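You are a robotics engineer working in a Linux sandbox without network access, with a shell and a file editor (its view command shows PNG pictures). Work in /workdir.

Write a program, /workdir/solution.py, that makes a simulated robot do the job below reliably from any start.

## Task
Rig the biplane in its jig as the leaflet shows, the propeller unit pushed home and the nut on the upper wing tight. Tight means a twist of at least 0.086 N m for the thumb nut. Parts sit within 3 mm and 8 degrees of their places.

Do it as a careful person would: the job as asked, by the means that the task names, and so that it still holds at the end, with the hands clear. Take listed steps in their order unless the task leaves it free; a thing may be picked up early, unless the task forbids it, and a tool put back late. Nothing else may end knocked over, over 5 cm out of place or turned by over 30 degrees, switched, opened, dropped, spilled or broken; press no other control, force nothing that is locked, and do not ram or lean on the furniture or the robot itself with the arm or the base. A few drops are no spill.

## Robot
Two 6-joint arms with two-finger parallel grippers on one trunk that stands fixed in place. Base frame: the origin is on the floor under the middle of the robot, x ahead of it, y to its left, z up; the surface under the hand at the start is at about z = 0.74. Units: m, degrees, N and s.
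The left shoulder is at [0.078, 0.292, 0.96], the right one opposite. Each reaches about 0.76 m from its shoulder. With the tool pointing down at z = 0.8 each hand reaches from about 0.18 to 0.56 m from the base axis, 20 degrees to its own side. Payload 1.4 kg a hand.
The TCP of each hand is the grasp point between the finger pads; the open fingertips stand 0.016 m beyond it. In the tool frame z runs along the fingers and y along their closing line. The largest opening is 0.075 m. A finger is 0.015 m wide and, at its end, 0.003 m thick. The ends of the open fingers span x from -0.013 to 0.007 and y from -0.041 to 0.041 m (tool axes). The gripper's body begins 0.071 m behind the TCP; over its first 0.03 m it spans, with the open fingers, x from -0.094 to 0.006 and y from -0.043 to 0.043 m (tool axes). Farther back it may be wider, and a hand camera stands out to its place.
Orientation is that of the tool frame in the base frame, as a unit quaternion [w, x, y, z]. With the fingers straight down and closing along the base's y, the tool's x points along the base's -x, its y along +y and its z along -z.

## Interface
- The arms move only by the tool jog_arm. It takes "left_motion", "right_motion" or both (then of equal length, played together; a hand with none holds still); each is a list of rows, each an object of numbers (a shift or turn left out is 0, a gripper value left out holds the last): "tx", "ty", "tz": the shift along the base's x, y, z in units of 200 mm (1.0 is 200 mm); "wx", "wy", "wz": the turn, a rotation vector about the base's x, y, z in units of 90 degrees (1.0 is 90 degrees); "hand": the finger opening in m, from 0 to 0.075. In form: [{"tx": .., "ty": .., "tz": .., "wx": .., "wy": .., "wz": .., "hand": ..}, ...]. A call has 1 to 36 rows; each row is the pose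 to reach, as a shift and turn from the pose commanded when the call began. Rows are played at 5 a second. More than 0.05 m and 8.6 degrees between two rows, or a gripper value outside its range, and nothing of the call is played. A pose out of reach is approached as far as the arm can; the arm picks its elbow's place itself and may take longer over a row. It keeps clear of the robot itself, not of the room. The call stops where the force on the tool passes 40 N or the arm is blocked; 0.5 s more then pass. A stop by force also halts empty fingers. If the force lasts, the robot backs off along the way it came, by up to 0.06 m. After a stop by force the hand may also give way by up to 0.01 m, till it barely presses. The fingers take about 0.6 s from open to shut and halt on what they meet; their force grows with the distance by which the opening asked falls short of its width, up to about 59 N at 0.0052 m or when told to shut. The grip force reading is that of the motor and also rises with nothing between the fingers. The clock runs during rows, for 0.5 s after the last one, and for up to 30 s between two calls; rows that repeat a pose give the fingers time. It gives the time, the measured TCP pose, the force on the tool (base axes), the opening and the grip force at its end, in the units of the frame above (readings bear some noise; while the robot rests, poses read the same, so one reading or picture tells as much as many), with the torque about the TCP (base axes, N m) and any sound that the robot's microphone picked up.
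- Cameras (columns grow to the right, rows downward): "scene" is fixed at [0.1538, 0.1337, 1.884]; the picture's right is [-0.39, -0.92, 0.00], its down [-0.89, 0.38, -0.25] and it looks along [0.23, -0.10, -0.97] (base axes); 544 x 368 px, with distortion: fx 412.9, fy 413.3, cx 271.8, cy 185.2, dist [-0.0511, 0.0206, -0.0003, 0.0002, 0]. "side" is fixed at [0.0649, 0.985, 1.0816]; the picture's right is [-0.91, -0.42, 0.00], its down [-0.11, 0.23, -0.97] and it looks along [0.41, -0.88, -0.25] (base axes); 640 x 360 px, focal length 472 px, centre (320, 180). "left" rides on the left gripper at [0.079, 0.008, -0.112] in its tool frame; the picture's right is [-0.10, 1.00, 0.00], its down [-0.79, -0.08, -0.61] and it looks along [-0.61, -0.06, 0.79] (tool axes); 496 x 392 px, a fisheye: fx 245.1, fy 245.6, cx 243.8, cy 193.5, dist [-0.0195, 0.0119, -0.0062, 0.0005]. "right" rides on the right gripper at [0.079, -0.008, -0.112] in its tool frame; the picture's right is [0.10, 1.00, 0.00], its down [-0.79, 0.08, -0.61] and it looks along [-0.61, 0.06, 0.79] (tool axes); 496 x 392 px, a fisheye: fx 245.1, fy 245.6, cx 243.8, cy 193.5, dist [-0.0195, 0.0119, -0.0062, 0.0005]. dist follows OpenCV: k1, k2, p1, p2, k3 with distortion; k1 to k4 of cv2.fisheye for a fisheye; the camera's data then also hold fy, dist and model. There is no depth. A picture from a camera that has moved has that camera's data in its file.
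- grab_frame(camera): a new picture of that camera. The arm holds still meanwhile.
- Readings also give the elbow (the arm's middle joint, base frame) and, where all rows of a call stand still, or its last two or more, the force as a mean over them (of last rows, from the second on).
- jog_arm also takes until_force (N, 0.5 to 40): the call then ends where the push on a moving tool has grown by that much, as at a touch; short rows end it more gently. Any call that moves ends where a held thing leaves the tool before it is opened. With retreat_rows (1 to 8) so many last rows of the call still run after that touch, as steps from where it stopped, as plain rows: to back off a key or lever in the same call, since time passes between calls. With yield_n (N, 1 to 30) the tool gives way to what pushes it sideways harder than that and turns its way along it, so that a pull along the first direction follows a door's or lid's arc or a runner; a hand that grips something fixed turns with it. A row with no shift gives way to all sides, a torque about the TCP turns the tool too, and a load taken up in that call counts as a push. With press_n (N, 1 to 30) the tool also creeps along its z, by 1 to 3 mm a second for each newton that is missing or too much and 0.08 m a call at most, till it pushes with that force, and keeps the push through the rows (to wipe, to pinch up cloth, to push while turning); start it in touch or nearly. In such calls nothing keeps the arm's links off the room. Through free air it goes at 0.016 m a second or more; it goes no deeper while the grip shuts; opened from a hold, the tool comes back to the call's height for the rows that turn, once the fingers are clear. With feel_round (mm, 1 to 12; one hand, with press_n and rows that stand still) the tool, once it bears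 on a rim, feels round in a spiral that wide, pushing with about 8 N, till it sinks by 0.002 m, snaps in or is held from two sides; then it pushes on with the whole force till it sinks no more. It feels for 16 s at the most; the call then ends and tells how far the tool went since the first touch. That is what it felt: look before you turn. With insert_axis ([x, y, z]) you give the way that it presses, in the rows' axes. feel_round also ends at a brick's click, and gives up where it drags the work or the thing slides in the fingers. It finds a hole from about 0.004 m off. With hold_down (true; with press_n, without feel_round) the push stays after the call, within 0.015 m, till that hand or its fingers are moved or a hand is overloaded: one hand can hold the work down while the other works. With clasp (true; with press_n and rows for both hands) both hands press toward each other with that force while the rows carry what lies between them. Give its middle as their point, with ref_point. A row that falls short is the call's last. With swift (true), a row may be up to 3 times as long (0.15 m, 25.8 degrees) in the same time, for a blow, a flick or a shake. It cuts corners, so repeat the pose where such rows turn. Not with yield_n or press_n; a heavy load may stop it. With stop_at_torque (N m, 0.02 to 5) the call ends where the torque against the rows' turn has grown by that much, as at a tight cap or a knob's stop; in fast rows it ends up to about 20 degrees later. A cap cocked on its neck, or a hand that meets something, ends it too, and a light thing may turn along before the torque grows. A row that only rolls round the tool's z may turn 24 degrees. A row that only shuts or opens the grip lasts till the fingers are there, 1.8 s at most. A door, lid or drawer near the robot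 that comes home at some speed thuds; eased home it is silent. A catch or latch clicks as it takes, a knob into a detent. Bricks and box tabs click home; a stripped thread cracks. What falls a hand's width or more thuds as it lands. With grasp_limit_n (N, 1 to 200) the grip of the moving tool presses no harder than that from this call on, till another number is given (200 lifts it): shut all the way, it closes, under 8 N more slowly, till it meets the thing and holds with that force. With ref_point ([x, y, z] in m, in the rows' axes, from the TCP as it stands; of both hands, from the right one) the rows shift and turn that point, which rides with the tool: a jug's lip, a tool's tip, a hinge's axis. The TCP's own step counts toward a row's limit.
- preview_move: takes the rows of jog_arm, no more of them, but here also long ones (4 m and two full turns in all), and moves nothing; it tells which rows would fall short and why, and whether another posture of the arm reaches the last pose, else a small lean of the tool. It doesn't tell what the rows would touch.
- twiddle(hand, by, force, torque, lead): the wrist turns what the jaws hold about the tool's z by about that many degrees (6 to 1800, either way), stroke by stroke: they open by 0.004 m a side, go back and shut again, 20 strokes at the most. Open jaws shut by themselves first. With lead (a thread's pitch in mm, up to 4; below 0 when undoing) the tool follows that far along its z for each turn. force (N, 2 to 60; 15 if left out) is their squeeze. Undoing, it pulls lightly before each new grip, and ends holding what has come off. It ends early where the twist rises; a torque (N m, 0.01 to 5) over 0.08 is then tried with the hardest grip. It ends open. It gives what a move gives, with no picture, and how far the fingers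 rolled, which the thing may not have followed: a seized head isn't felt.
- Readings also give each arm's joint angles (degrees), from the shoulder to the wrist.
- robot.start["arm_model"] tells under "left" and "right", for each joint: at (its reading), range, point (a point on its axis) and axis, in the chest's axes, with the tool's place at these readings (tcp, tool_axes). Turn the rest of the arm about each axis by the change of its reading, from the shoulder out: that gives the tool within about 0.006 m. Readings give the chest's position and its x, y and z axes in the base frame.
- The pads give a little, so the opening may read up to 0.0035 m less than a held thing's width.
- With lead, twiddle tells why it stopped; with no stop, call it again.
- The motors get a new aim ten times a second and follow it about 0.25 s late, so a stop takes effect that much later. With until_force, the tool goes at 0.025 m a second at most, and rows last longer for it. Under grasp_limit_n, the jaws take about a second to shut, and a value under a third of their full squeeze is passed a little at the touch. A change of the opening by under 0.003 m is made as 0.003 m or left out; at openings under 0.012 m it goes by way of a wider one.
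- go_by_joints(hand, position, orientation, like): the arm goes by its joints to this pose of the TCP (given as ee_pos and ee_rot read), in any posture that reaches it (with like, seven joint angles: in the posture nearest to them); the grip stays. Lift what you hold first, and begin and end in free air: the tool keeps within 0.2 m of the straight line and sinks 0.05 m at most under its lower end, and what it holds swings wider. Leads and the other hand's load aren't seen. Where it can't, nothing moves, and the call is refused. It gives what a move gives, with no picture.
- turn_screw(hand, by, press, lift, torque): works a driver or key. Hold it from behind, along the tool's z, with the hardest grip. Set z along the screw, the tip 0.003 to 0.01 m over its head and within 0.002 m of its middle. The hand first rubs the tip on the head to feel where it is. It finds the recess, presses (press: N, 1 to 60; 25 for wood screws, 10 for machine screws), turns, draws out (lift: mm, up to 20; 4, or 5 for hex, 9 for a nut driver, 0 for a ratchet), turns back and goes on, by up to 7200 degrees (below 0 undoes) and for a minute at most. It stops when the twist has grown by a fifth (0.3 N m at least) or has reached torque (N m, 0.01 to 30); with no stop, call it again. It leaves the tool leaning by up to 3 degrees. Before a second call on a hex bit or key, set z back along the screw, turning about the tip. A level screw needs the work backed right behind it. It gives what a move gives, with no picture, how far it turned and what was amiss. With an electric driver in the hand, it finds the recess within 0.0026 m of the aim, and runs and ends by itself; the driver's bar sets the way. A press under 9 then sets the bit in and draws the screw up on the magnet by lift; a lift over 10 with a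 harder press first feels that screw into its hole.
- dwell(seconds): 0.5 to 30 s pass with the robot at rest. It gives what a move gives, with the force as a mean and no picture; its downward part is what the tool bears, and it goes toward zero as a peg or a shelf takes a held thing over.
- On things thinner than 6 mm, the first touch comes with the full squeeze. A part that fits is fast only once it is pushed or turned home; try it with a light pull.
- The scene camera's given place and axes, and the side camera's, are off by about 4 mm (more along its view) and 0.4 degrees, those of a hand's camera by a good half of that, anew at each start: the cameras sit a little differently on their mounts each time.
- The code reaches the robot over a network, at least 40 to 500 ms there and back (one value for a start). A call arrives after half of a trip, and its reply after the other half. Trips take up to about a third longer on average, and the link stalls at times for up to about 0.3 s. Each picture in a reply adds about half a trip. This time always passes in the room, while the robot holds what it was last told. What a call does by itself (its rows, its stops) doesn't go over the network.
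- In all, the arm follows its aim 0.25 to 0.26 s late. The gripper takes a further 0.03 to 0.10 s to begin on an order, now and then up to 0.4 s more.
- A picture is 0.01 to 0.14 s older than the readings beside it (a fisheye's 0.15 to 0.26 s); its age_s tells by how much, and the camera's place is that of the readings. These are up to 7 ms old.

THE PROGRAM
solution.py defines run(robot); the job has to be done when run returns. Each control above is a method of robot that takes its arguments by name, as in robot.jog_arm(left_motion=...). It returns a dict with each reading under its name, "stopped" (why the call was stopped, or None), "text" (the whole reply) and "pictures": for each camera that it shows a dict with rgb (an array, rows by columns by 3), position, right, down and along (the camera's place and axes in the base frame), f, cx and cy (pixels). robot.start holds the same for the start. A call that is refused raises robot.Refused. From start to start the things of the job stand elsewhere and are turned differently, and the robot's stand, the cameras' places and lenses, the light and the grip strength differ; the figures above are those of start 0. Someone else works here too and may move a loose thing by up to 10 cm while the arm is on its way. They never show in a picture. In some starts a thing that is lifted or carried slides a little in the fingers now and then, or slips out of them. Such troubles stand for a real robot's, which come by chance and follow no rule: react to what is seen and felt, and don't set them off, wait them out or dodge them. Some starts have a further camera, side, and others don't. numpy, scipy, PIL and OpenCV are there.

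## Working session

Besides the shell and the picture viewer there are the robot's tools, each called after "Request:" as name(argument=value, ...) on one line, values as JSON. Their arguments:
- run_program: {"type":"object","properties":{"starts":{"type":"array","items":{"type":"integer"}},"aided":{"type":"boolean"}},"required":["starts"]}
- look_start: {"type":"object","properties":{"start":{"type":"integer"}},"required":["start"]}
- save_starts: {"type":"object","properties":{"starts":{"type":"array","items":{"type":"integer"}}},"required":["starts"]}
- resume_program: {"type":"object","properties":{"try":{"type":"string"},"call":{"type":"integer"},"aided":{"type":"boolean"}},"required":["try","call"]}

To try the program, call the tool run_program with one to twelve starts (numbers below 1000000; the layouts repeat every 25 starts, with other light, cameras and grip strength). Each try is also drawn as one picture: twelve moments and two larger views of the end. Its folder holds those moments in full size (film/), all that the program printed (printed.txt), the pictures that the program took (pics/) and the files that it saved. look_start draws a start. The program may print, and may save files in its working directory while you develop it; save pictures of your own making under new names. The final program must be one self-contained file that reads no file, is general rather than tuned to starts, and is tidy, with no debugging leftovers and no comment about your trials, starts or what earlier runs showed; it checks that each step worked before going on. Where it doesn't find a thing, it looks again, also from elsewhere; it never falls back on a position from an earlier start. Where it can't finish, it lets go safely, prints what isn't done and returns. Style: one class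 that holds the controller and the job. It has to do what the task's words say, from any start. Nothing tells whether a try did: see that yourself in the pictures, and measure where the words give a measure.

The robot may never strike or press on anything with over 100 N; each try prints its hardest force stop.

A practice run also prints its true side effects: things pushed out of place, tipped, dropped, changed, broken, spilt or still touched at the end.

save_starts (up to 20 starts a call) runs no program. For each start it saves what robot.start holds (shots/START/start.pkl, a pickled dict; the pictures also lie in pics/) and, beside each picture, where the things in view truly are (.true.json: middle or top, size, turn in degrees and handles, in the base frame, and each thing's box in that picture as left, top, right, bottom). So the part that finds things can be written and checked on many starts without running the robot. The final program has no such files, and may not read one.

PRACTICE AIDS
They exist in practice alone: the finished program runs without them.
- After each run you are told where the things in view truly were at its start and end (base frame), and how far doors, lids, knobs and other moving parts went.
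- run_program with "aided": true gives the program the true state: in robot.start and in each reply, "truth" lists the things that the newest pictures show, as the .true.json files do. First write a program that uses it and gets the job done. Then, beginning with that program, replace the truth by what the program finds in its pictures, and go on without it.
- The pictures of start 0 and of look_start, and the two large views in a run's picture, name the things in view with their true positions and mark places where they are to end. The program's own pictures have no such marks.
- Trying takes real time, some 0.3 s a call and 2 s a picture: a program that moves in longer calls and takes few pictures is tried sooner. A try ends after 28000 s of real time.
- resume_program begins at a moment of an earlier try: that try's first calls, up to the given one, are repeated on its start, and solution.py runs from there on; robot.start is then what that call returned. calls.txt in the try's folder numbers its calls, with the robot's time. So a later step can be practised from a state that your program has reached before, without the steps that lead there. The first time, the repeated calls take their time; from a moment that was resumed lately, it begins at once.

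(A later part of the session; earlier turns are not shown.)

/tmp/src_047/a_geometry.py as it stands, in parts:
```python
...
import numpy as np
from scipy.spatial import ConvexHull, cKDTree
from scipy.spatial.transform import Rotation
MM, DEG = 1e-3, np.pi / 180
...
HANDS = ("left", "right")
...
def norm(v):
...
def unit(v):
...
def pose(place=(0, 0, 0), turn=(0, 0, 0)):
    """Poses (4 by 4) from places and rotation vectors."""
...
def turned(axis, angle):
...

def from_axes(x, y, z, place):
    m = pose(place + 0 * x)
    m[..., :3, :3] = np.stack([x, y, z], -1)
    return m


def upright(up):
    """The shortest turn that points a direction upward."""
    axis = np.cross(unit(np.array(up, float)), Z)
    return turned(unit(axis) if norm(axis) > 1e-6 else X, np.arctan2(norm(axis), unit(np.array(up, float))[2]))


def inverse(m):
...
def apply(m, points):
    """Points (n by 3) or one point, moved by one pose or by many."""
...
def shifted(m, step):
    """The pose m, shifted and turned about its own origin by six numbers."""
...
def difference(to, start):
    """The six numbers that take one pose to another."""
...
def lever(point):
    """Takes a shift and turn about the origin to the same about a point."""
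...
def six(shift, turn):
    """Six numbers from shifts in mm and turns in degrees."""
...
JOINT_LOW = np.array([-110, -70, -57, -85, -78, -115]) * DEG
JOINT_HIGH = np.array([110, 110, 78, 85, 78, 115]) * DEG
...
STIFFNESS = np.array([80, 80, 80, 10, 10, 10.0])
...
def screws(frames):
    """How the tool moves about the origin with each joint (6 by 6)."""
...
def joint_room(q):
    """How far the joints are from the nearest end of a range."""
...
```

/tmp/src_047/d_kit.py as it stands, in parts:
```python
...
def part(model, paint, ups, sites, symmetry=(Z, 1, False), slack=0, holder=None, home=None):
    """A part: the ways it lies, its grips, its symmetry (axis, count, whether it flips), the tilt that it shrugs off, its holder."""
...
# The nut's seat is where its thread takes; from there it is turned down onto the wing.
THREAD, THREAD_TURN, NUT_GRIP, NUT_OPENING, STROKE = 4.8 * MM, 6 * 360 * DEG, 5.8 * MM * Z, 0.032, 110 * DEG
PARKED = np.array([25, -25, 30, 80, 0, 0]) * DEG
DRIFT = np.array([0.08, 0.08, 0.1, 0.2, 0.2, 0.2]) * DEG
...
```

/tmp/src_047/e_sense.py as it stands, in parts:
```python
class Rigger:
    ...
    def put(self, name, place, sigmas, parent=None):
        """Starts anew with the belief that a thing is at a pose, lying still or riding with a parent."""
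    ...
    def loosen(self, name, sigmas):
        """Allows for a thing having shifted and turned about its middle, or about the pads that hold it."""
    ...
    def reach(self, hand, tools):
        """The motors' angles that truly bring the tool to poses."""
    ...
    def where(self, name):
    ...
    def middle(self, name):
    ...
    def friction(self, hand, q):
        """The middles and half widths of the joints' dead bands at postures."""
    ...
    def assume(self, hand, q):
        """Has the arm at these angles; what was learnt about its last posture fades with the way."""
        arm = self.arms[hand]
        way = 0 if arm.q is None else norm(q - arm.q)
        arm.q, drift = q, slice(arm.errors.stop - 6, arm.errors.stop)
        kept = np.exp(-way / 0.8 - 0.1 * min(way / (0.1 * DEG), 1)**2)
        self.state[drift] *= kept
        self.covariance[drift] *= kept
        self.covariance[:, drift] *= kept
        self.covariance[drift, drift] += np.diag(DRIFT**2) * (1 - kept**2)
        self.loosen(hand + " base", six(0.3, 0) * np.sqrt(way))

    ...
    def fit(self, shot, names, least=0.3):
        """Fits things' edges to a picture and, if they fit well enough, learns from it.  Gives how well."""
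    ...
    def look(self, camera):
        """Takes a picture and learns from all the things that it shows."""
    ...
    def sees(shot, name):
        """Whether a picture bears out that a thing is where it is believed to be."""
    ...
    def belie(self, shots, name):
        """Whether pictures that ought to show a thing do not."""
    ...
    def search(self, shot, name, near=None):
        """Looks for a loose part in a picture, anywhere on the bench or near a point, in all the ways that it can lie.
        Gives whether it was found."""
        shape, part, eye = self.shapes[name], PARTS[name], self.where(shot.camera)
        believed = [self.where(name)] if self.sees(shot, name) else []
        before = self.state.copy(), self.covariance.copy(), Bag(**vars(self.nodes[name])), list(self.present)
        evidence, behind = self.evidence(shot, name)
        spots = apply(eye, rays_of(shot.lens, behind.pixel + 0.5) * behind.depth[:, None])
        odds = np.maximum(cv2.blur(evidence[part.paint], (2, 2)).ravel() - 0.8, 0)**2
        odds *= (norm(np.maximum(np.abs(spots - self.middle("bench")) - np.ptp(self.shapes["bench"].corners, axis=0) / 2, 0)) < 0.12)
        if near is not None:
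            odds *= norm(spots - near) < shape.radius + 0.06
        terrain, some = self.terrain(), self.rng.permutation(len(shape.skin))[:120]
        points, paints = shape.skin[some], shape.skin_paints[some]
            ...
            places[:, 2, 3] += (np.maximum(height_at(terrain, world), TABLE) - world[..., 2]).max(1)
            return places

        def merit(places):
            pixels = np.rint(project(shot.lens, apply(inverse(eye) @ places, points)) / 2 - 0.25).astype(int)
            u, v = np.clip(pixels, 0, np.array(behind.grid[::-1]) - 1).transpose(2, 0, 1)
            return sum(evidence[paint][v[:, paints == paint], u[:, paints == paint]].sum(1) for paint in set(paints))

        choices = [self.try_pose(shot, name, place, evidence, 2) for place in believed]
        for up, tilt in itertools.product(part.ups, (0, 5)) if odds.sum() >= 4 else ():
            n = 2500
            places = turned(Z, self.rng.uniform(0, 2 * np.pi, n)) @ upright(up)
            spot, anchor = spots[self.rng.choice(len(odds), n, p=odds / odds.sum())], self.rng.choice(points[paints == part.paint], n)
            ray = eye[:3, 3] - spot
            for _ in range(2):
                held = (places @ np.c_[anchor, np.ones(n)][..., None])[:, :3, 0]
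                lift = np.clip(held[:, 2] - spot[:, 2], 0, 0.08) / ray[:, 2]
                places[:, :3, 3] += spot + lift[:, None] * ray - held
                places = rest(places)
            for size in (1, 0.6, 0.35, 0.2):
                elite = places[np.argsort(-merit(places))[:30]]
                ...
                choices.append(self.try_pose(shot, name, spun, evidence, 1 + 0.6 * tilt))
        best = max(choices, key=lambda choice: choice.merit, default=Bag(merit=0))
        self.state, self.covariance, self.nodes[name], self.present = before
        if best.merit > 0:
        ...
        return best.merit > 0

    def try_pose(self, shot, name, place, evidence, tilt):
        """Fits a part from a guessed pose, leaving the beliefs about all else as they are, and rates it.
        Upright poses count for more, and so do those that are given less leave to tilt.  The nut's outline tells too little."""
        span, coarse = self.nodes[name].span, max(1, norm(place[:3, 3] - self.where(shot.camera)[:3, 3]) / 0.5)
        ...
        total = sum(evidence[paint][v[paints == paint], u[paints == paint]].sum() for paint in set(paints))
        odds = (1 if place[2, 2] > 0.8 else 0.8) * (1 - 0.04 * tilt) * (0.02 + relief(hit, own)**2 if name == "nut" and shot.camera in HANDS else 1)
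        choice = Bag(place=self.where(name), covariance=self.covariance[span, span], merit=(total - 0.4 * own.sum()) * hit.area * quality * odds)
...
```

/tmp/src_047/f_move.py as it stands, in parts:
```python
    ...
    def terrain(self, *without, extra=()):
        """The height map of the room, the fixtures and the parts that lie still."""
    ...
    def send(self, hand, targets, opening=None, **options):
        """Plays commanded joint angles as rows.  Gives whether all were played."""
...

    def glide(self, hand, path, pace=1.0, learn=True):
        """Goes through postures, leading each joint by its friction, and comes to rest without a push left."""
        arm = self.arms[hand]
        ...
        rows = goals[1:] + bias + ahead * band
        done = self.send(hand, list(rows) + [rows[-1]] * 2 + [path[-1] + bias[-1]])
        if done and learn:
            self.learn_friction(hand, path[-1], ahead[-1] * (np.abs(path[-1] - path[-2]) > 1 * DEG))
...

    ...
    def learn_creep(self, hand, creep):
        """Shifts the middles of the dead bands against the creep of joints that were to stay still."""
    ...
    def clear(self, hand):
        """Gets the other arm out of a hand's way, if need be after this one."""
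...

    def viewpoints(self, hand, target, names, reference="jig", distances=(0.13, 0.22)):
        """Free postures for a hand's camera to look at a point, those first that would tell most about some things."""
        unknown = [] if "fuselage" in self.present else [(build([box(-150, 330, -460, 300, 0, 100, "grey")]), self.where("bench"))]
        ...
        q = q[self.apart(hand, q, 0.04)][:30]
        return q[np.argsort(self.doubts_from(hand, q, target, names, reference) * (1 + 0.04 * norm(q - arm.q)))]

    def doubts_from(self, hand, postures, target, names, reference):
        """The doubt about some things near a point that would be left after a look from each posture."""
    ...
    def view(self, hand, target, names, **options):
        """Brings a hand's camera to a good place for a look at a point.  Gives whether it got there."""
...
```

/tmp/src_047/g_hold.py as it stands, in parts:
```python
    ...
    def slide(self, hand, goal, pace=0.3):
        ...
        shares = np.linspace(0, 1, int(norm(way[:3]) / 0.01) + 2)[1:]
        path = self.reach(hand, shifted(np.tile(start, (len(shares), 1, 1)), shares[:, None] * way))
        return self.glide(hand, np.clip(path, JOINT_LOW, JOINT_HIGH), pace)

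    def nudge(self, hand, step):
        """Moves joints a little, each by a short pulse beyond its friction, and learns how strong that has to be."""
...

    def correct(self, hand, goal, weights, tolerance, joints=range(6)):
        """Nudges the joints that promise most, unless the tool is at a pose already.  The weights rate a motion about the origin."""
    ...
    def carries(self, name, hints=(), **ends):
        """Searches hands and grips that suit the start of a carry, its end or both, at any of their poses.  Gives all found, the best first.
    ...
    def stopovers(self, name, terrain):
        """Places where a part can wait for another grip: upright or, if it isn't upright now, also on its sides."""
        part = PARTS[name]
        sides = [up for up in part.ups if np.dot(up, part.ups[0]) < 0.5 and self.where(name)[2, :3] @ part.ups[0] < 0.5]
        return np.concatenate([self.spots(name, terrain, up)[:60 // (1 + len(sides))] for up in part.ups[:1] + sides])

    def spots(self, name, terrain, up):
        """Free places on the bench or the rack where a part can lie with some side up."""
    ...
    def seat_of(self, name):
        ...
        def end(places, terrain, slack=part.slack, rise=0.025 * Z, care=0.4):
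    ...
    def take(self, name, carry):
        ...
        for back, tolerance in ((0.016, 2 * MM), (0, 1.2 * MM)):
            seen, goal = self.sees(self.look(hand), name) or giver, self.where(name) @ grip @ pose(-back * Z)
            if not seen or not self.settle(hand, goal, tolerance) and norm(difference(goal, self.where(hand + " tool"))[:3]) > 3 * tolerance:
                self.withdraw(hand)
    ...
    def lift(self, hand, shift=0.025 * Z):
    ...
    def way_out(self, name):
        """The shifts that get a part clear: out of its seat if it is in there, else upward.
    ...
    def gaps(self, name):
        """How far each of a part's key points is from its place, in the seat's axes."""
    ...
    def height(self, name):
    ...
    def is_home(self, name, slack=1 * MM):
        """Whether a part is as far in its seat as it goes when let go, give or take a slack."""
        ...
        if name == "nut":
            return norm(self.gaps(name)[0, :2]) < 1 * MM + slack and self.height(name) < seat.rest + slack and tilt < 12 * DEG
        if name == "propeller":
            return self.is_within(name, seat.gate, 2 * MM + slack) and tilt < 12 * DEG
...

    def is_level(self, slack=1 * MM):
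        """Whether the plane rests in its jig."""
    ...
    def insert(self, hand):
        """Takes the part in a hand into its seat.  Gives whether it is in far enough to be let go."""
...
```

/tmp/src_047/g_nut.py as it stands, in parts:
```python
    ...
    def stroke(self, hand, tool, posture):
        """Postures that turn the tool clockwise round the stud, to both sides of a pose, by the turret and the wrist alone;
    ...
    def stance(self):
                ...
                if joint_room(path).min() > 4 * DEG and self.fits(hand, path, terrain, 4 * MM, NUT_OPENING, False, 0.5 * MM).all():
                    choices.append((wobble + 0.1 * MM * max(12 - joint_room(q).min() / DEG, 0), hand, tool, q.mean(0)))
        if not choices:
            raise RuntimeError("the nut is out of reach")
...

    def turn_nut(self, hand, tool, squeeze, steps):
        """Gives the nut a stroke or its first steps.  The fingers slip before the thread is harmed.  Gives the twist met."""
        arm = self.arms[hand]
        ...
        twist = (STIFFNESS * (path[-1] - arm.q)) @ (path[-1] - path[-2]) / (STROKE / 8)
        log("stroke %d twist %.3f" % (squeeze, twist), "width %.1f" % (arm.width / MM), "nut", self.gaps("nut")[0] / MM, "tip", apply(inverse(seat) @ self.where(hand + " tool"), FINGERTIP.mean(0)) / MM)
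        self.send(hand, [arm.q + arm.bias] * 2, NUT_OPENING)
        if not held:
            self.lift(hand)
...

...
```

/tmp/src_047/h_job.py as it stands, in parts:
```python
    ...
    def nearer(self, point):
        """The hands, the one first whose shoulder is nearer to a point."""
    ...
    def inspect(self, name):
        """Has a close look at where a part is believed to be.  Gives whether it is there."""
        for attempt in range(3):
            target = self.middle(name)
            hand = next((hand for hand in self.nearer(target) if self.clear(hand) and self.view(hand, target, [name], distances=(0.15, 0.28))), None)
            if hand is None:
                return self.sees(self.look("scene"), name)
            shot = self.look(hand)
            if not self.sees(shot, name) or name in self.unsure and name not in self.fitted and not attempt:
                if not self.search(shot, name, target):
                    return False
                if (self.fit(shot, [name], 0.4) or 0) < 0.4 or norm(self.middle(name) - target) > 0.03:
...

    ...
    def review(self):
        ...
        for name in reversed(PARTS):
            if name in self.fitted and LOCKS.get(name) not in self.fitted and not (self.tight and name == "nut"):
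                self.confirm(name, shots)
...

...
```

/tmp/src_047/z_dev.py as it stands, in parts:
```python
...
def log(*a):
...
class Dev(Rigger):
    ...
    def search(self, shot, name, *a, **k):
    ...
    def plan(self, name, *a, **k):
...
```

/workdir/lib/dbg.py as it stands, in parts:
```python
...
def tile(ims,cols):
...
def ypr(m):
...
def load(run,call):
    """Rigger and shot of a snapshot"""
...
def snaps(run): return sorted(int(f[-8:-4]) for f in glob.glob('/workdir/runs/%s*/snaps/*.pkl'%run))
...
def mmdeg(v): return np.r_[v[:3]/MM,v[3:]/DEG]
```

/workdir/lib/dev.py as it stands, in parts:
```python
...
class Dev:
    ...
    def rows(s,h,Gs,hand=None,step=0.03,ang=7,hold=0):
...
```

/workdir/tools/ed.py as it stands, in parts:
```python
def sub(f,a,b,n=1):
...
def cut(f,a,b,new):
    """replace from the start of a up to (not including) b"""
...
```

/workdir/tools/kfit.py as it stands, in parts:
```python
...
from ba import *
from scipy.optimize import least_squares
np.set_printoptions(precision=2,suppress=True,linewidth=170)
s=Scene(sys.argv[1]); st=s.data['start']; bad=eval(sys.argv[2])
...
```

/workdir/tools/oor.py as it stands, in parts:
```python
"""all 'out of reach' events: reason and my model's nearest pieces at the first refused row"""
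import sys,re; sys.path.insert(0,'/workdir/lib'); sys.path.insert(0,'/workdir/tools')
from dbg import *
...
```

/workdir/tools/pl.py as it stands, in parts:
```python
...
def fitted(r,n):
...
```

```bash
cd /workdir; cat > /tmp/e1.py <<'E'
import sys; sys.path.insert(0,'/workdir/tools')
from ed import *
# slide within range
sub('g_hold.py','''        path = self.reach(hand, shifted(np.tile(start, (len(shares), 1, 1)), shares[:, None] * way))
        return self.glide(hand, np.clip(path, JOINT_LOW, JOINT_HIGH), pace)
''','''        tools = shifted(np.tile(start, (len(shares), 1, 1)), shares[:, None] * way)
        return self.glide(hand, [self.nearest(hand, tool) for tool in tools], pace)

    def nearest(self, hand, tool):
        """The posture within the joints' ranges that brings the tool nearest to a pose, rather turned than shifted."""
        q, weights = self.reach(hand, tool), np.array([1, 1, 1, 0.1, 0.1, 0.1])
        for _ in range(5 * (joint_room(q) < 0)):
            q = np.clip(q, JOINT_LOW, JOINT_HIGH)
            frames = self.frames(hand, q)
            slopes = weights[:, None] * (lever(frames[6, :3, 3]) @ screws(frames)) * ((JOINT_LOW < q) & (q < JOINT_HIGH))
            q = q + np.linalg.lstsq(slopes, weights * difference(tool, frames[6]), rcond=None)[0]
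        return np.clip(q, JOINT_LOW, JOINT_HIGH)
''')
# glide with a push
sub('f_move.py','''    def glide(self, hand, path, pace=1.0, learn=True):
        """Goes through postures, leading each joint by its friction, and comes to rest without a push left."""''',
'''    def glide(self, hand, path, pace=1.0, push=0):
        """Goes through postures, leading each joint by its friction and by any push, and comes to rest with only that push left."""''')
sub('f_move.py','''        done = self.send(hand, list(rows) + [rows[-1]] * 2 + [path[-1] + bias[-1]])
        if done and learn:''','''        done = self.send(hand, np.array(list(rows) + [rows[-1]] * 2 + [path[-1] + bias[-1]]) + push)
        if done and not np.any(push):''')
# nut
cut('g_nut.py','''        arm = self.arms[hand]
        self.loosen("nut"''','''        log("stroke''','''        arm, elbow = self.arms[hand], np.eye(6)[2]
        self.loosen("nut", six(0.3, 0.5))
        if self.belie([self.look(hand)], "nut") or not self.is_home("nut", 2 * MM) or not self.is_level(2 * MM):
            self.lift(hand)
            raise RuntimeError("the nut isn't where it should be")
        seat = self.seat_of("nut")
        for _ in range(6):
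            goal = self.frames(hand, self.stroke(hand, tool, arm.q)[0][0])[6]
            goal[2, 3] = (seat @ tool)[2, 3]
            if self.correct(hand, goal, np.diag([1, 1, 0.55, 0, 0, 0]) @ lever(apply(seat, NUT_GRIP)), 1.3 * MM, (0, 2, 3, 4)):
                break
        self.send(hand, [arm.command] * 6, 0, grasp_limit_n=squeeze)
        path, before = self.stroke(hand, tool, arm.q)[0][:steps + 1], arm.q
        held = arm.width > 0.016 and self.glide(hand, path[1:], push=BEAR_DOWN * elbow) and arm.width > 0.016
        twist = (STIFFNESS * (path[-1] - arm.q)) @ (path[-1] - path[-2]) / (STROKE / 8)
''')
sub('g_nut.py','''        self.send(hand, [arm.q + arm.bias] * 2, NUT_OPENING)
''','''        self.send(hand, [arm.q + arm.bias + BEAR_DOWN * elbow] * 2, NUT_OPENING)
        self.learn_creep(hand, (arm.q - before) * elbow)
        log("   elbow crept %.2f bias %.2f" % ((arm.q - before)[2] / DEG, arm.friction[0, 2] / DEG))
''')
sub('g_nut.py','''"""Gives the nut a stroke or its first steps.  The fingers slip before the thread is harmed.  Gives the twist met."""''',
'''"""Gives the nut a stroke or its first steps, bearing down a little so as not to lift the plane by it.
        The fingers slip before the thread is harmed.  Gives the twist met."""''')
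sub('g_nut.py','''                    choices.append((wobble + 0.1 * MM * max(12 - joint_room(q).min() / DEG, 0), hand, tool, q.mean(0)))
''','''                    cramp, stretch = max(12 - joint_room(q).min() / DEG, 0), max(-30 - q[:, 2].mean() / DEG, 0)
                    choices.append((wobble + (0.1 * cramp + 0.04 * stretch) * MM, hand, tool, q.mean(0)))
''')
sub('d_kit.py','''THREAD, THREAD_TURN, NUT_GRIP, NUT_OPENING, STROKE = 4.8 * MM, 6 * 360 * DEG, 5.8 * MM * Z, 0.032, 110 * DEG
''','''THREAD, THREAD_TURN, STROKE, BEAR_DOWN = 4.8 * MM, 6 * 360 * DEG, 110 * DEG, 0.4 * DEG
# Where the nut is gripped, how far the jaws open round it, and the turn that moves its boss to the other side of its head.
NUT_GRIP, NUT_OPENING, NUT_FLIP = 5.8 * MM * Z, 0.032, pose(16.3 * MM * Z, np.pi * X)
''')
sub('g_hold.py','''            return norm(self.gaps(name)[0, :2]) < 1 * MM + slack and self.height(name) < seat.rest + slack and tilt < 12 * DEG
''','''            lowest = -1.5 * MM - THREAD * self.turned / THREAD_TURN
            return norm(self.gaps(name)[0, :2]) < 1 * MM + slack and lowest - slack < self.height(name) < seat.rest + slack and tilt < 12 * DEG
''')
sub('h_job.py','''not (self.tight and name == "nut"):''','''not (name == "nut" and self.turned > 2 * STROKE):''')
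sub('h_job.py','''            if not self.sees(shot, name) or name in self.unsure and name not in self.fitted and not attempt:''',
'''            if not self.sees(shot, name) or name in self.unsure | {"nut"} and name not in self.fitted and not attempt:''')
# flip test
sub('e_sense.py','''        believed = [self.where(name)] if self.sees(shot, name) else []
''','''        believed = [self.where(name), self.where(name) @ NUT_FLIP][:self.sees(shot, name) * (1 + (name == "nut"))]
''')
sub('e_sense.py','''        best = max(choices, key=lambda choice: choice.merit, default=Bag(merit=0))
''','''        best = max(choices, key=lambda choice: choice.merit * (1 if choice.place[2, 2] > 0.8 else 0.8), default=Bag(merit=0))
''')
sub('e_sense.py','''        Gives whether it was found."""
        shape, part, eye''','''        Upright poses count for more.  Gives whether it was found."""
        shape, part, eye''')
sub('e_sense.py','''        Upright poses count for more, and so do those that are given less leave to tilt.  The nut's outline tells too little."""''',
'''        Poses count for more if they are given less leave to tilt.  The nut's outline tells too little, so its shading counts too."""''')
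sub('e_sense.py','''        odds = (1 if place[2, 2] > 0.8 else 0.8) * (1 - 0.04 * tilt) *''','''        odds = (1 - 0.04 * tilt) *''')
open('/workdir/src/e_sense.py','a').write('''
    def flip_nut(self, shot):
        """Takes the nut to lie the other way round if that fits a close picture clearly better.  Gives whether it does."""
        before, place = (self.state.copy(), self.covariance.copy(), Bag(**vars(self.nodes["nut"])), list(self.present)), self.where("nut")
        evidence = self.evidence(shot, "nut")[0]
        kept, flipped = (self.try_pose(shot, "nut", guess, evidence, 2) for guess in (place, place @ NUT_FLIP))
        self.state, self.covariance, self.nodes["nut"], self.present = before
        log("flip test %.0f %.0f" % (kept.merit, flipped.merit))
        if not 0 < 1.5 * kept.merit < flipped.merit:
            return False
        self.put("nut", flipped.place, six(1, 2))
        return True
''')
sub('g_hold.py','''            seen, goal = self.sees(self.look(hand), name) or giver, self.where(name) @ grip @ pose(-back * Z)
            if not seen or not self.settle''','''            shot = self.look(hand)
            seen = self.sees(shot, name) and not (name == "nut" and self.flip_nut(shot)) or giver
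            goal = self.where(name) @ grip @ pose(-back * Z)
            if not seen or not self.settle''')
E
python3 /tmp/e1.py && python3 build.py && grep -n "learn=" src/*.py; cat src/g_nut.py | sed -n 33,66p
```

```text
            raise RuntimeError("the nut is out of reach")
        return min(choices, key=lambda choice: choice[0])[1:]

    def turn_nut(self, hand, tool, squeeze, steps):
        """Gives the nut a stroke or its first steps, bearing down a little so as not to lift the plane by it.
        The fingers slip before the thread is harmed.  Gives the twist met."""
        arm, elbow = self.arms[hand], np.eye(6)[2]
        self.loosen("nut", six(0.3, 0.5))
        if self.belie([self.look(hand)], "nut") or not self.is_home("nut", 2 * MM) or not self.is_level(2 * MM):
            self.lift(hand)
            raise RuntimeError("the nut isn't where it should be")
        seat = self.seat_of("nut")
        for _ in range(6):
            goal = self.frames(hand, self.stroke(hand, tool, arm.q)[0][0])[6]
            goal[2, 3] = (seat @ tool)[2, 3]
            if self.correct(hand, goal, np.diag([1, 1, 0.55, 0, 0, 0]) @ lever(apply(seat, NUT_GRIP)), 1.3 * MM, (0, 2, 3, 4)):
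                break
        self.send(hand, [arm.command] * 6, 0, grasp_limit_n=squeeze)
        path, before = self.stroke(hand, tool, arm.q)[0][:steps + 1], arm.q
        held = arm.width > 0.016 and self.glide(hand, path[1:], push=BEAR_DOWN * elbow) and arm.width > 0.016
        twist = (STIFFNESS * (path[-1] - arm.q)) @ (path[-1] - path[-2]) / (STROKE / 8)
        log("stroke %d twist %.3f" % (squeeze, twist), "width %.1f" % (arm.width / MM), "nut", self.gaps("nut")[0] / MM, "tip", apply(inverse(seat) @ self.where(hand + " tool"), FINGERTIP.mean(0)) / MM)
        self.send(hand, [arm.q + arm.bias + BEAR_DOWN * elbow] * 2, NUT_OPENING)
        self.learn_creep(hand, (arm.q - before) * elbow)
        log("   elbow crept %.2f bias %.2f" % ((arm.q - before)[2] / DEG, arm.friction[0, 2] / DEG))
        if not held:
            self.lift(hand)
            raise RuntimeError("the fingers lost the nut")
        self.glide(hand, path[-2::-1])
        return twist

    def tighten(self):
        """Runs the nut down its stud, and then gives it short, firm strokes till some have met much more twist than the first ones."""
        hand, tool, posture = self.stance()
```

```bash
cd /workdir; export OMP_NUM_THREADS=1 OPENBLAS_NUM_THREADS=1; cat > /tmp/t1.py <<'E'
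import sys,re,os; sys.path.insert(0,'/workdir/lib')
from dbg import *
def rel(r,n):
    m=inverse(r.where('jig'))@r.where(n); return np.r_[m[:3,3]/MM,ypr(m)]
# upside-down nut on stud
for run,c in (('047_start507',841),('046_start411',1008),('046_start411',1009)):
    r,shot=load(run,c); print(run,'fitted' ,'nut' in r.fitted,'home',r.is_home('nut'),r.is_home('nut',1.5*MM),rel(r,'nut'))
    if 'nut' in r.fitted: r.fitted.remove('nut')
    t=time.time(); print(' search',r.search(shot,'nut',r.middle('nut')),rel(r,'nut'),'%.1fs'%(time.time()-t)); print(' fit',r.fit(shot,['nut'],.4),rel(r,'nut'))
    p=r.plan('nut'); print(' plan',p and (HANDS[p.hand],p.goal,p.total,p.centre/MM,np.degrees(np.arccos(-(p.start@p.tool)[2,2])),np.degrees(np.arccos(-(p.end@p.tool)[2,2]))),'way out',r.way_out('nut'))
for run,cs in (('047_start507',(794,796,799,801,804)),('046_start411',(711,720,913,920,922,924))):
    for c in cs:
        r,shot=load(run,c); a=rel(r,'nut'); f=r.flip_nut(shot); b=rel(r,'nut'); r,shot=load(run,c); r.search(shot,'nut',r.middle('nut')); print(run,c,a,f,b,'search',rel(r,'nut'))
E
python3 /tmp/t1.py
```

```text
047_start507 fitted True home False False [-15.28   0.79 100.05  -6.33  -0.36  -0.06]
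 search True [-14.38   0.7  115.3  -48.    -0.08 179.98] 1.3s
 fit 0.5313707586188907 [-14.11   0.7  114.94 -48.25  -0.36 179.88]
 plan ('right', 'spot', np.float64(53.03911535971062), array([0.  , 0.  , 5.55]), np.float64(0.8272297188609645), np.float64(0.3619173054070694)) way out [array([0.  , 0.  , 0.03])]
046_start411 fitted True home False False [-12.94   0.4  103.78   0.1    0.28   0.07]
 search True [ -14.48   -0.52  115.65 -116.89   -0.2   179.7 ] 1.5s
 fit 0.6528292106909837 [ -14.43   -0.52  115.45 -117.31   -0.91  178.92]
 plan ('right', 'spot', np.float64(53.08270558216905), array([0.  , 0.  , 5.75]), np.float64(2.6755245739280054), np.float64(0.9461448323216983)) way out [array([0.  , 0.  , 0.03])]
046_start411 fitted True home False False [-13.8   -0.   101.48   0.07   0.34   0.58]
 search True [-15.25  -2.26 115.4   65.65   2.24 179.93] 1.1s
 fit 0.5094808084669207 [-14.92  -1.55 115.16  65.53   2.46 179.48]
 plan ('right', 'spot', np.float64(52.88101935170118), array([0. , 0. , 5.2]), np.float64(1.5909604482117918), np.float64(1.879020215345016)) way out [array([0.  , 0.  , 0.03])]
047_start507 794 [-103.15 -235.75    9.4   101.76    2.15   82.57] True [ -90.03 -231.49   11.19   98.79    2.13  -97.79] search [ -90.48 -232.8    11.51  -86.96    0.04   90.1 ]
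047_start507 796 [-103.57 -233.9     9.36  102.74    3.65   82.51] True [ -89.84 -231.93   11.12   96.08    3.65  -96.56] search [ -90.13 -232.91   11.48  -84.64   -0.     90.38]
047_start507 799 [-103.66 -233.82    9.07  102.73    5.44   83.55] True [ -90.17 -231.43   10.87   95.1     5.33  -96.64] search [ -90.44 -231.43   12.04  -84.83    0.09   94.92]
047_start507 801 [-103.67 -233.74    8.99  102.27    6.84   84.82] True [ -89.48 -230.84   10.33   97.63    6.78  -94.37] search [ -89.65 -230.69   10.3    99.32    6.87  -95.31]
047_start507 804 [-103.65 -233.62    8.94  102.76    5.16   85.3 ] True [ -89.28 -231.2    10.06   97.85    5.03  -93.45] search [ -89.2  -231.32   10.04   96.25    5.01  -92.67]
046_start411 711 [  72.94 -280.56   -0.09  -37.49   -4.26    6.37] False [  72.94 -280.56   -0.09  -37.49   -4.26    6.37] search [  71.21 -292.05   10.84 -154.1    -0.01   89.91]
046_start411 720 [  71.6  -281.89    2.63  -57.6     2.89   11.04] False [  71.6  -281.89    2.63  -57.6     2.89   11.04] search [  70.34 -290.16   10.84 -179.65   -0.04   90.31]
046_start411 913 [-114.01  192.58   -3.61 -178.01    0.69    3.32] True [-114.2   193.42   12.39 -177.88    0.6  -177.72] search [-114.01  194.27   13.23  -26.94    2.01 -179.33]
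046_start411 920 [-114.08  193.68   -3.27 -175.82   -0.02    2.97] True [-114.21  194.89   12.7  -177.24    0.16 -177.67] search [-114.21  195.32   14.13  157.35    0.06 -179.67]
046_start411 922 [-114.15  193.97   -3.24 -176.46   -0.09    2.36] True [-114.27  194.74   12.74 -175.31   -0.39 -178.83] search [-114.21  195.3    14.14   20.43    0.13 -179.83]
046_start411 924 [-114.09  194.19   -3.23 -176.51   -0.09    1.86] True [-113.88  194.99   12.84 -176.23   -0.31 -178.33] search [-113.93  195.29   14.05 -104.31    0.01  179.92]
```

```bash
cd /workdir; export OMP_NUM_THREADS=1 OPENBLAS_NUM_THREADS=1; cat > /tmp/t2.py <<'E'
import sys,re,os; sys.path.insert(0,'/workdir/lib')
from dbg import *
def rel(r,n):
    m=inverse(r.where('jig'))@r.where(n); return np.r_[m[:3,3]/MM,ypr(m)]
# regression: search at the later inspects of the nut in good runs must keep the pose's axis
for d in sorted(glob.glob('/workdir/runs/04[67]_*')):
    run=os.path.basename(d); L=open(d+'/log.txt').read(); out=[]
    if run[-3:] in ('411','507'): continue
    for c in [int(x) for x in re.findall(r'\[(\d+)\] inspect nut True',L)][-2:]:
        c=max(s for s in snaps(run) if s<=c)
        r,shot=load(run,c)
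        if 'nut' in r.fitted or shot.camera=='scene': continue
        a=r.where('nut'); m=r.middle('nut'); t=time.time(); ok=r.search(shot,'nut',m); q=r.fit(shot,['nut'],.4) or 0
        out.append('%d up %.1f: %d q %.2f axis %.0f shift %.1f'%(c,a[2,2],ok,q,np.degrees(np.arccos(np.clip(a[:3,2]@r.where('nut')[:3,2],-1,1))),norm(r.middle('nut')-m)/MM))
    print(run[4:],' | '.join(out),flush=True)
E
python3 /tmp/t2.py
```

```text
start400 767 up 1.0: 1 q 0.59 axis 1 shift 0.1 | 777 up 1.0: 1 q 0.59 axis 1 shift 0.5
start402 57 up 1.0: 1 q 0.48 axis 0 shift 0.3 | 907 up 1.0: 1 q 0.54 axis 1 shift 0.6
start403 62 up 1.0: 1 q 0.56 axis 0 shift 0.3 | 703 up 1.0: 1 q 0.57 axis 1 shift 0.2
start404 1034 up 1.0: 1 q 0.41 axis 2 shift 0.8 | 1038 up 1.0: 1 q 0.41 axis 0 shift 0.7
start405 55 up 1.0: 1 q 0.59 axis 2 shift 0.1 | 613 up 1.0: 1 q 0.58 axis 1 shift 1.1
start413 56 up 1.0: 1 q 0.55 axis 0 shift 0.8 | 621 up 1.0: 1 q 0.44 axis 1 shift 6.9
start416 39 up 1.0: 1 q 0.53 axis 0 shift 0.1 | 690 up 1.0: 1 q 0.60 axis 0 shift 0.1
start418 64 up 1.0: 1 q 0.65 axis 0 shift 0.5 | 666 up 1.0: 1 q 0.57 axis 1 shift 0.3
start421 63 up 1.0: 1 q 0.54 axis 0 shift 0.2 | 1500 up 1.0: 1 q 0.54 axis 0 shift 0.2
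start422 38 up 1.0: 1 q 0.52 axis 1 shift 0.6 | 1610 up 1.0: 1 q 0.46 axis 1 shift 1.1
start424 85 up 1.0: 1 q 0.53 axis 0 shift 0.1 | 917 up 1.0: 1 q 0.53 axis 1 shift 1.2
start501 60 up 1.0: 1 q 0.53 axis 0 shift 0.1 | 732 up 1.0: 1 q 0.51 axis 1 shift 0.3
start506 64 up 1.0: 1 q 0.61 axis 1 shift 0.6 | 695 up 1.0: 1 q 0.54 axis 1 shift 0.3
start508 59 up 1.0: 1 q 0.55 axis 0 shift 0.1 | 660 up 1.0: 1 q 0.60 axis 1 shift 0.3
start510 61 up 1.0: 1 q 0.51 axis 1 shift 0.2 | 684 up 1.0: 1 q 0.59 axis 0 shift 0.3
start511 763 up 0.0: 1 q 0.47 axis 177 shift 2.8 | 787 up 0.0: 1 q 0.50 axis 4 shift 1.9
start512 73 up 1.0: 1 q 0.66 axis 1 shift 0.2 | 679 up 1.0: 1 q 0.63 axis 0 shift 0.3
start514 72 up 0.0: 1 q 0.50 axis 1 shift 0.1
start515 750 up 1.0: 1 q 0.54 axis 1 shift 0.6
start517 853 up 1.0: 1 q 0.58 axis 0 shift 0.3
start519 56 up 1.0: 1 q 0.55 axis 0 shift 0.8 | 675 up 1.0: 1 q 0.57 axis 1 shift 0.6
start520 62 up 1.0: 1 q 0.47 axis 0 shift 0.2 | 676 up 1.0: 1 q 0.54 axis 0 shift 0.1
```

```bash
cd /workdir; export OMP_NUM_THREADS=1 OPENBLAS_NUM_THREADS=1; python3 /tmp/q3.py 047_start511; python3 tools/sn.py 047_start511 4 1 '56:nut:22!' '763:nut:22!' '768:nut:22!' '787:nut:22!' 2>&1 | tail -2; python3 - <<'E'
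import sys; sys.path.insert(0,'/workdir/lib')
from dbg import *
print([s for s in snaps('047_start511') if 755<s<800])
E
```

```text
start511 T763:0.90 T767:0.41 T769:0.71 T771:0.81 H774:0.24 H777:0.20 T784:0.41 T787:0.03 T790:0.04 T793:0.02 T797:0.03 H800:0.59 H803:99.00 H806:99.00 H808:99.00 F837:0.11
                         ~~~~^^^^^^^^^^^^^^^^^^^^^^^^^^^^^^^^^^^^^^^^^
FileNotFoundError: [Errno 2] No such file or directory: '/workdir/runs/047_start511/snaps/0768.pkl'
[756, 759, 760, 763, 767, 769, 771, 774, 777, 784, 787, 790, 793, 797]
```

```bash
cd /workdir; export OMP_NUM_THREADS=1 OPENBLAS_NUM_THREADS=1; python3 tools/sn.py 047_start511 4 1 '56:nut:22!' '763:nut:22!' '767:nut:22!' '787:nut:22!' 2>&1 | tail -2
```

```text
(no output)
```

View /workdir/v/a.png

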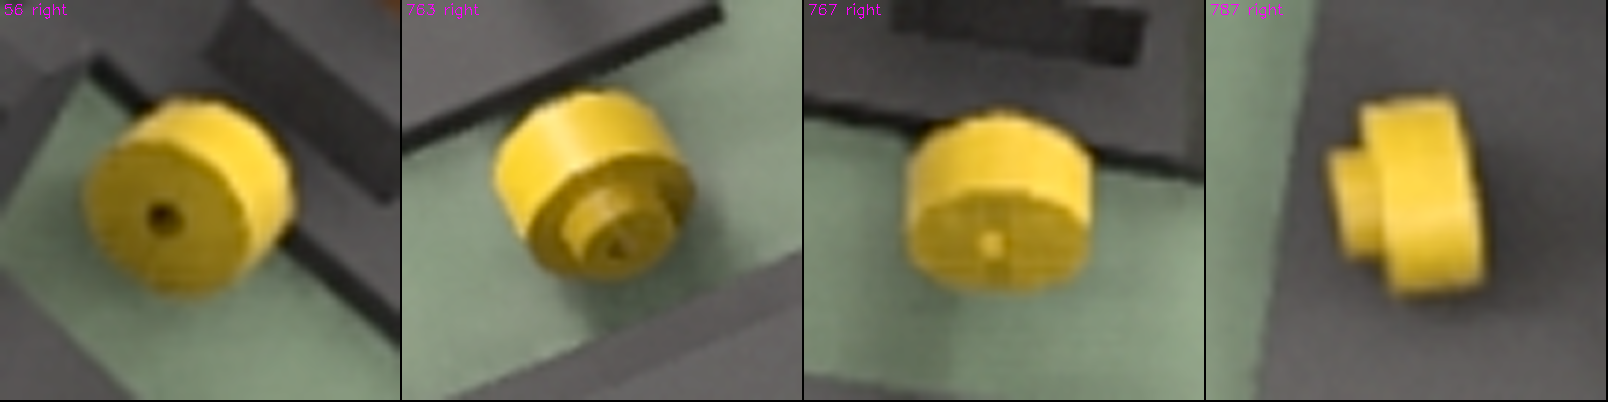

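```bash
cd /workdir; export OMP_NUM_THREADS=1 OPENBLAS_NUM_THREADS=1; cat > /tmp/e2.py <<'E'
import sys; sys.path.insert(0,'/workdir/tools')
from ed import *
sub('f_move.py','''    def viewpoints(self, hand, target, names, reference="jig", distances=(0.13, 0.22)):
        """Free postures for a hand's camera to look at a point, those first that would tell most about some things."""''',
'''    def viewpoints(self, hand, target, names, reference="jig", distances=(0.13, 0.22), across=0 * X):
        """Free postures for a hand's camera to look at a point, those first that would tell most about some things
        and that look across any axis given."""''')
sub('f_move.py','''        return q[np.argsort(self.doubts_from(hand, q, target, names, reference) * (1 + 0.04 * norm(q - arm.q)))]
''','''        along = unit(apply(self.frames(hand, q)[:, 6], self.nodes[hand].anchor[:3, 3]) - target) @ across
        return q[np.argsort(self.doubts_from(hand, q, target, names, reference) * (1 + 0.04 * norm(q - arm.q) + 5 * along**2))]
''')
sub('h_job.py','''        """Has a close look at where a part is believed to be.  Gives whether it is there."""
        for attempt in range(3):
            target = self.middle(name)
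            hand = next((hand for hand in self.nearer(target) if self.clear(hand) and self.view(hand, target, [name], distances=(0.15, 0.28))), None)
''','''        """Has a close look at where a part is believed to be; at a nut on its side, in profile.  Gives whether it is there."""
        for attempt in range(3):
            target, axis = self.middle(name), self.where(name)[:3, 2] * (X + Y) * (name == "nut")
            hand = next((hand for hand in self.nearer(target)
                         if self.clear(hand) and self.view(hand, target, [name], distances=(0.15, 0.28), across=axis)), None)
''')
sub('e_sense.py','''        choices = [self.try_pose(shot, name, place, evidence, 2) for place in believed]
''','''        choices = [self.try_pose(shot, name, place, evidence, 2) for place in believed]
        if believed and name not in self.unsure:
            choices[0].merit *= 1.3
''')
sub('e_sense.py','''        Upright poses count for more.  Gives whether it was found."""''','''        Upright poses count for more, and so does one that was made sure of before.  Gives whether it was found."""''')
E
python3 /tmp/e2.py; python3 build.py; cat > /tmp/t3.py <<'E'
import sys,re,os; sys.path.insert(0,'/workdir/lib')
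from dbg import *
def rel(r,n):
    m=inverse(r.where('jig'))@r.where(n); return np.r_[m[:3,3]/MM,ypr(m)]
r,shot=load('047_start511',763); r.search(shot,'nut',r.middle('nut')); print(rel(r,'nut'))
for run,c in (('047_start511',763),('047_start507',796),('047_start514',72)):
    r,shot=load(run,c); t=r.middle('nut'); ax=r.where('nut')[:3,2]*(X+Y)
    for a in (0*X,ax):
        q=r.viewpoints('right',t,['nut'],distances=(.15,.28),across=a)
        e=apply(r.frames('right',q)[:,6],r.nodes['right'].anchor[:3,3])-t
        print(run,len(q),(unit(e)@ax)[:4],norm(e)[:4],unit(e)[:4,2])
# upside-down nut recovery plans
r,shot=load('047_start507',841); r.fitted.remove('nut'); r.search(shot,'nut',r.middle('nut')); r.fit(shot,['nut'],.4)
for i in range(5):
    t=time.time(); p=r.plan('nut'); 
    if p is None: print('NONE'); break
    print(HANDS[p.hand],p.goal,'%.1f'%p.total,'up now %.2f then %.2f'%(r.where('nut')[2,2],p.end[2,2]),[round(np.degrees(np.arccos(-(m@p.tool)[2,2]))) for m in (p.start,p.end)],'%.1fs'%(time.time()-t))
    if p.goal=='seat': break
    r.put('nut',p.end,six(.5,1))
# nearest
r,shot=load('047_start511',763)
for dx in (0,.05,.1,.12,.14,.16,.2):
    tool=pose((.45+dx,-.1,.82))@turned(Y,np.pi-.2); q=r.nearest('right',tool); q0=np.clip(r.reach('right',tool),JOINT_LOW,JOINT_HIGH)
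    print(dx,q/DEG,mmdeg(difference(tool,r.frames('right',q)[6])),'was',mmdeg(difference(tool,r.frames('right',q0)[6])))
E
python3 /tmp/t3.py
```

```text
[  70.74 -290.53    9.09 -174.88   -1.21   90.6 ]
047_start511 30 [-0.56 -0.63 -0.47 -0.3 ] [0.16 0.2  0.19 0.17] [0.43 0.32 0.77 0.8 ]
047_start511 30 [ 0.04  0.12 -0.13  0.09] [0.18 0.23 0.16 0.25] [0.94 0.9  0.76 0.73]
047_start507 30 [ 0.06 -0.48 -0.48  0.35] [0.2  0.17 0.16 0.21] [0.91 0.87 0.88 0.92]
047_start507 30 [ 0.01 -0.08 -0.04  0.07] [0.27 0.22 0.28 0.22] [0.97 0.81 0.76 0.98]
047_start514 30 [0.5  0.71 0.33 0.5 ] [0.17 0.23 0.22 0.18] [0.52 0.33 0.72 0.81]
047_start514 30 [0.08 0.14 0.11 0.11] [0.22 0.22 0.25 0.26] [0.82 0.98 0.68 0.68]
right spot 53.0 up now -1.00 then -1.00 [1, 0] 6.3s
right spot 53.0 up now -1.00 then -1.00 [1, 2] 6.9s
right spot 53.0 up now -1.00 then -1.00 [3, 1] 7.0s
right spot 53.1 up now -1.00 then -1.00 [2, 0] 7.1s
right spot 53.0 up now -1.00 then -1.00 [1, 1] 6.5s
0 [26.81 39.36 -3.76 39.83 -5.25 27.9 ] [ 0.09  0.04  0.04  0.01 -0.02 -0.  ] was [ 0.09  0.04  0.04  0.01 -0.02 -0.  ]
0.05 [ 24.13  49.69 -22.11  47.57  -4.8   25.25] [ 0.08  0.04  0.04  0.01 -0.02 -0.  ] was [ 0.08  0.04  0.04  0.01 -0.02 -0.  ]
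0.1 [ 21.91  65.08 -51.21  61.08  -4.43  23.06] [ 0.07  0.03  0.03  0.01 -0.02 -0.  ] was [ 0.07  0.03  0.03  0.01 -0.02 -0.  ]
0.12 [ 21.12  68.13 -57.    61.07  -4.28  22.29] [ 1.74  0.69  0.41 -0.96  2.46 -0.02] was [ 77.59  30.56  74.3    6.95 -18.1    0.19]
0.14 [ 20.39  68.37 -57.    57.05  -4.14  21.58] [ 4.14  1.58  0.94 -2.22  5.93 -0.04] was [ 95.31  36.    77.97   6.72 -18.19   0.19]
0.16 [ 19.95  57.95 -57.    85.    -5.75  27.58] [116.07  38.66 -89.13   4.51  -9.43   6.67] was [113.27  41.12  81.41   6.5  -18.27   0.19]
0.2 [-11.59 110.   -57.    85.    78.     4.52] [197.24 107.2  143.83 -82.43 -46.79  39.48] was [149.78  50.51  87.7    6.1  -18.4    0.18]
```

```bash
cd /workdir; export OMP_NUM_THREADS=1 OPENBLAS_NUM_THREADS=1; cat > /tmp/e3.py <<'E'
import sys; sys.path.insert(0,'/workdir/tools')
from ed import *
cut('g_hold.py','''        q, weights = self.reach(hand, tool), np.array([1, 1, 1, 0.1''','''    def nudge''','''        q, start = self.reach(hand, tool), np.clip(self.arms[hand].q, JOINT_LOW, JOINT_HIGH)
        if joint_room(q) > 0:
            return q
        return least_squares(lambda q: difference(tool, self.frames(hand, q)[6]) / six(1, 0.6), start, bounds=(JOINT_LOW, JOINT_HIGH), max_nfev=30).x

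''')
sub('a_geometry.py','''from scipy.spatial import ConvexHull''','''from scipy.optimize import least_squares
from scipy.spatial import ConvexHull''')
sub('g_hold.py','''if np.dot(up, part.ups[0]) < 0.5 and''','''if abs(np.dot(up, part.ups[0])) < 0.5 and''')
cut('a_geometry.py','def from_axes','def upright','')
E
python3 /tmp/e3.py; grep -n from_axes src/*.py lib/dbg.py tools/*.py | head; python3 build.py; python3 - <<'E'
s=open('/tmp/t3.py').read()
i=s.index("r,shot=load('047_start511',763); r.search"); j=s.index('# upside')
s=s[:i]+s[j:]
s=s.replace("for dx in","r.arms['right'].q=np.array([22,60,-45,60,-4,23])*DEG; t=time.time()\nfor dx in")+"print(time.time()-t)\n"
open('/tmp/t3.py','w').write(s)
E
python3 /tmp/t3.py
```

```text
NONE
0 [26.81 39.36 -3.76 39.83 -5.25 27.9 ] [ 0.09  0.04  0.04  0.01 -0.02 -0.  ] was [ 0.09  0.04  0.04  0.01 -0.02 -0.  ]
0.05 [ 24.13  49.69 -22.11  47.57  -4.8   25.25] [ 0.08  0.04  0.04  0.01 -0.02 -0.  ] was [ 0.08  0.04  0.04  0.01 -0.02 -0.  ]
0.1 [ 21.91  65.08 -51.21  61.08  -4.43  23.06] [ 0.07  0.03  0.03  0.01 -0.02 -0.  ] was [ 0.07  0.03  0.03  0.01 -0.02 -0.  ]
0.12 [ 21.12  68.13 -57.    61.03  -4.28  22.29] [ 1.6   0.64  0.37 -0.98  2.5  -0.02] was [ 77.59  30.56  74.3    6.95 -18.1    0.19]
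0.14 [ 20.39  68.36 -57.    56.97  -4.14  21.58] [ 3.83  1.46  0.87 -2.25  6.   -0.04] was [ 95.31  36.    77.97   6.72 -18.19   0.19]
0.16 [ 19.7   68.71 -57.    52.8   -4.03  20.93] [ 6.08  2.22  1.34 -3.43  9.55 -0.06] was [113.27  41.12  81.41   6.5  -18.27   0.19]
0.2 [ 18.47  69.75 -57.    44.08  -3.85  19.74] [10.82  3.68  2.14 -5.57 16.77 -0.08] was [149.78  50.51  87.7    6.1  -18.4    0.18]
0.16662383079528809
```

```bash
cd /workdir; export OMP_NUM_THREADS=1 OPENBLAS_NUM_THREADS=1; cat > /tmp/t4.py <<'E'
import sys,re,os; sys.path.insert(0,'/workdir/lib')
from dbg import *
r,shot=load('047_start507',841); r.fitted.remove('nut'); r.search(shot,'nut',r.middle('nut')); r.fit(shot,['nut'],.4)
now=r.terrain('nut'); spots=r.stopovers('nut',now); print(len(spots),spots[:,2,2])
def end(places, terrain, slack=25, rise=0.025 * Z, care=0.4): return Bag(places=places.reshape(-1, 4, 4), terrain=terrain, slack=slack, rise=rise, care=care)
lean=lambda m:np.degrees(np.arccos(-m[...,2,2]))
a=r.carries('nut',start=end(r.where('nut'),now)); print('start',len(a.cost),np.percentile(lean(a.start@a.tool),[0,25,50,75,95,100]))
side=spots[abs(spots[:,2,2])<.5]
b=r.carries('nut',end=end(side,now)); print('end',len(b.cost),np.percentile(lean(b.end@b.tool),[0,25,50,75,95,100]), np.percentile(b.tool[:,2,2],[0,5,25,50,75,95,100]))
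for k in range(3):
    c=r.carries('nut',b.u[b.tool[:,2,2]>-.2][:300] if k else (),start=end(r.where('nut'),now),end=end(side,now)); print('both',len(c.cost),c.cost[:3],lean(c.start@c.tool)[:3],lean(c.end@c.tool)[:3])
E
python3 /tmp/t4.py
```

```text
60 [ 1.  1.  1.  1.  1.  1.  1.  1.  1.  1.  1.  1.  1.  1.  1.  1.  1.  1.  1.  1.  1.  1.  1.  1.  1.  1.  1.  1.  1.  1.  0. -0. -0.  0.  0. -0. -0.  0. -0. -0.  0.  0.
  0. -0. -0. -0.  0.  0.  0.  0. -0.  0.  0.  0.  0.  0. -0.  0. -0. -0.]
start 3802 [ 0.03  0.65  2.03  6.36 20.43 77.24]
end 2181 [ 0.02  6.03 10.67 18.21 32.53 57.8 ] [-0.66 -0.   -0.    0.    0.    0.19  0.73]
both 164 [9.41 9.41 9.48] [2.1  1.98 2.59] [55.78 52.67 54.77]
both 0 [] [] []
both 0 [] [] []
```

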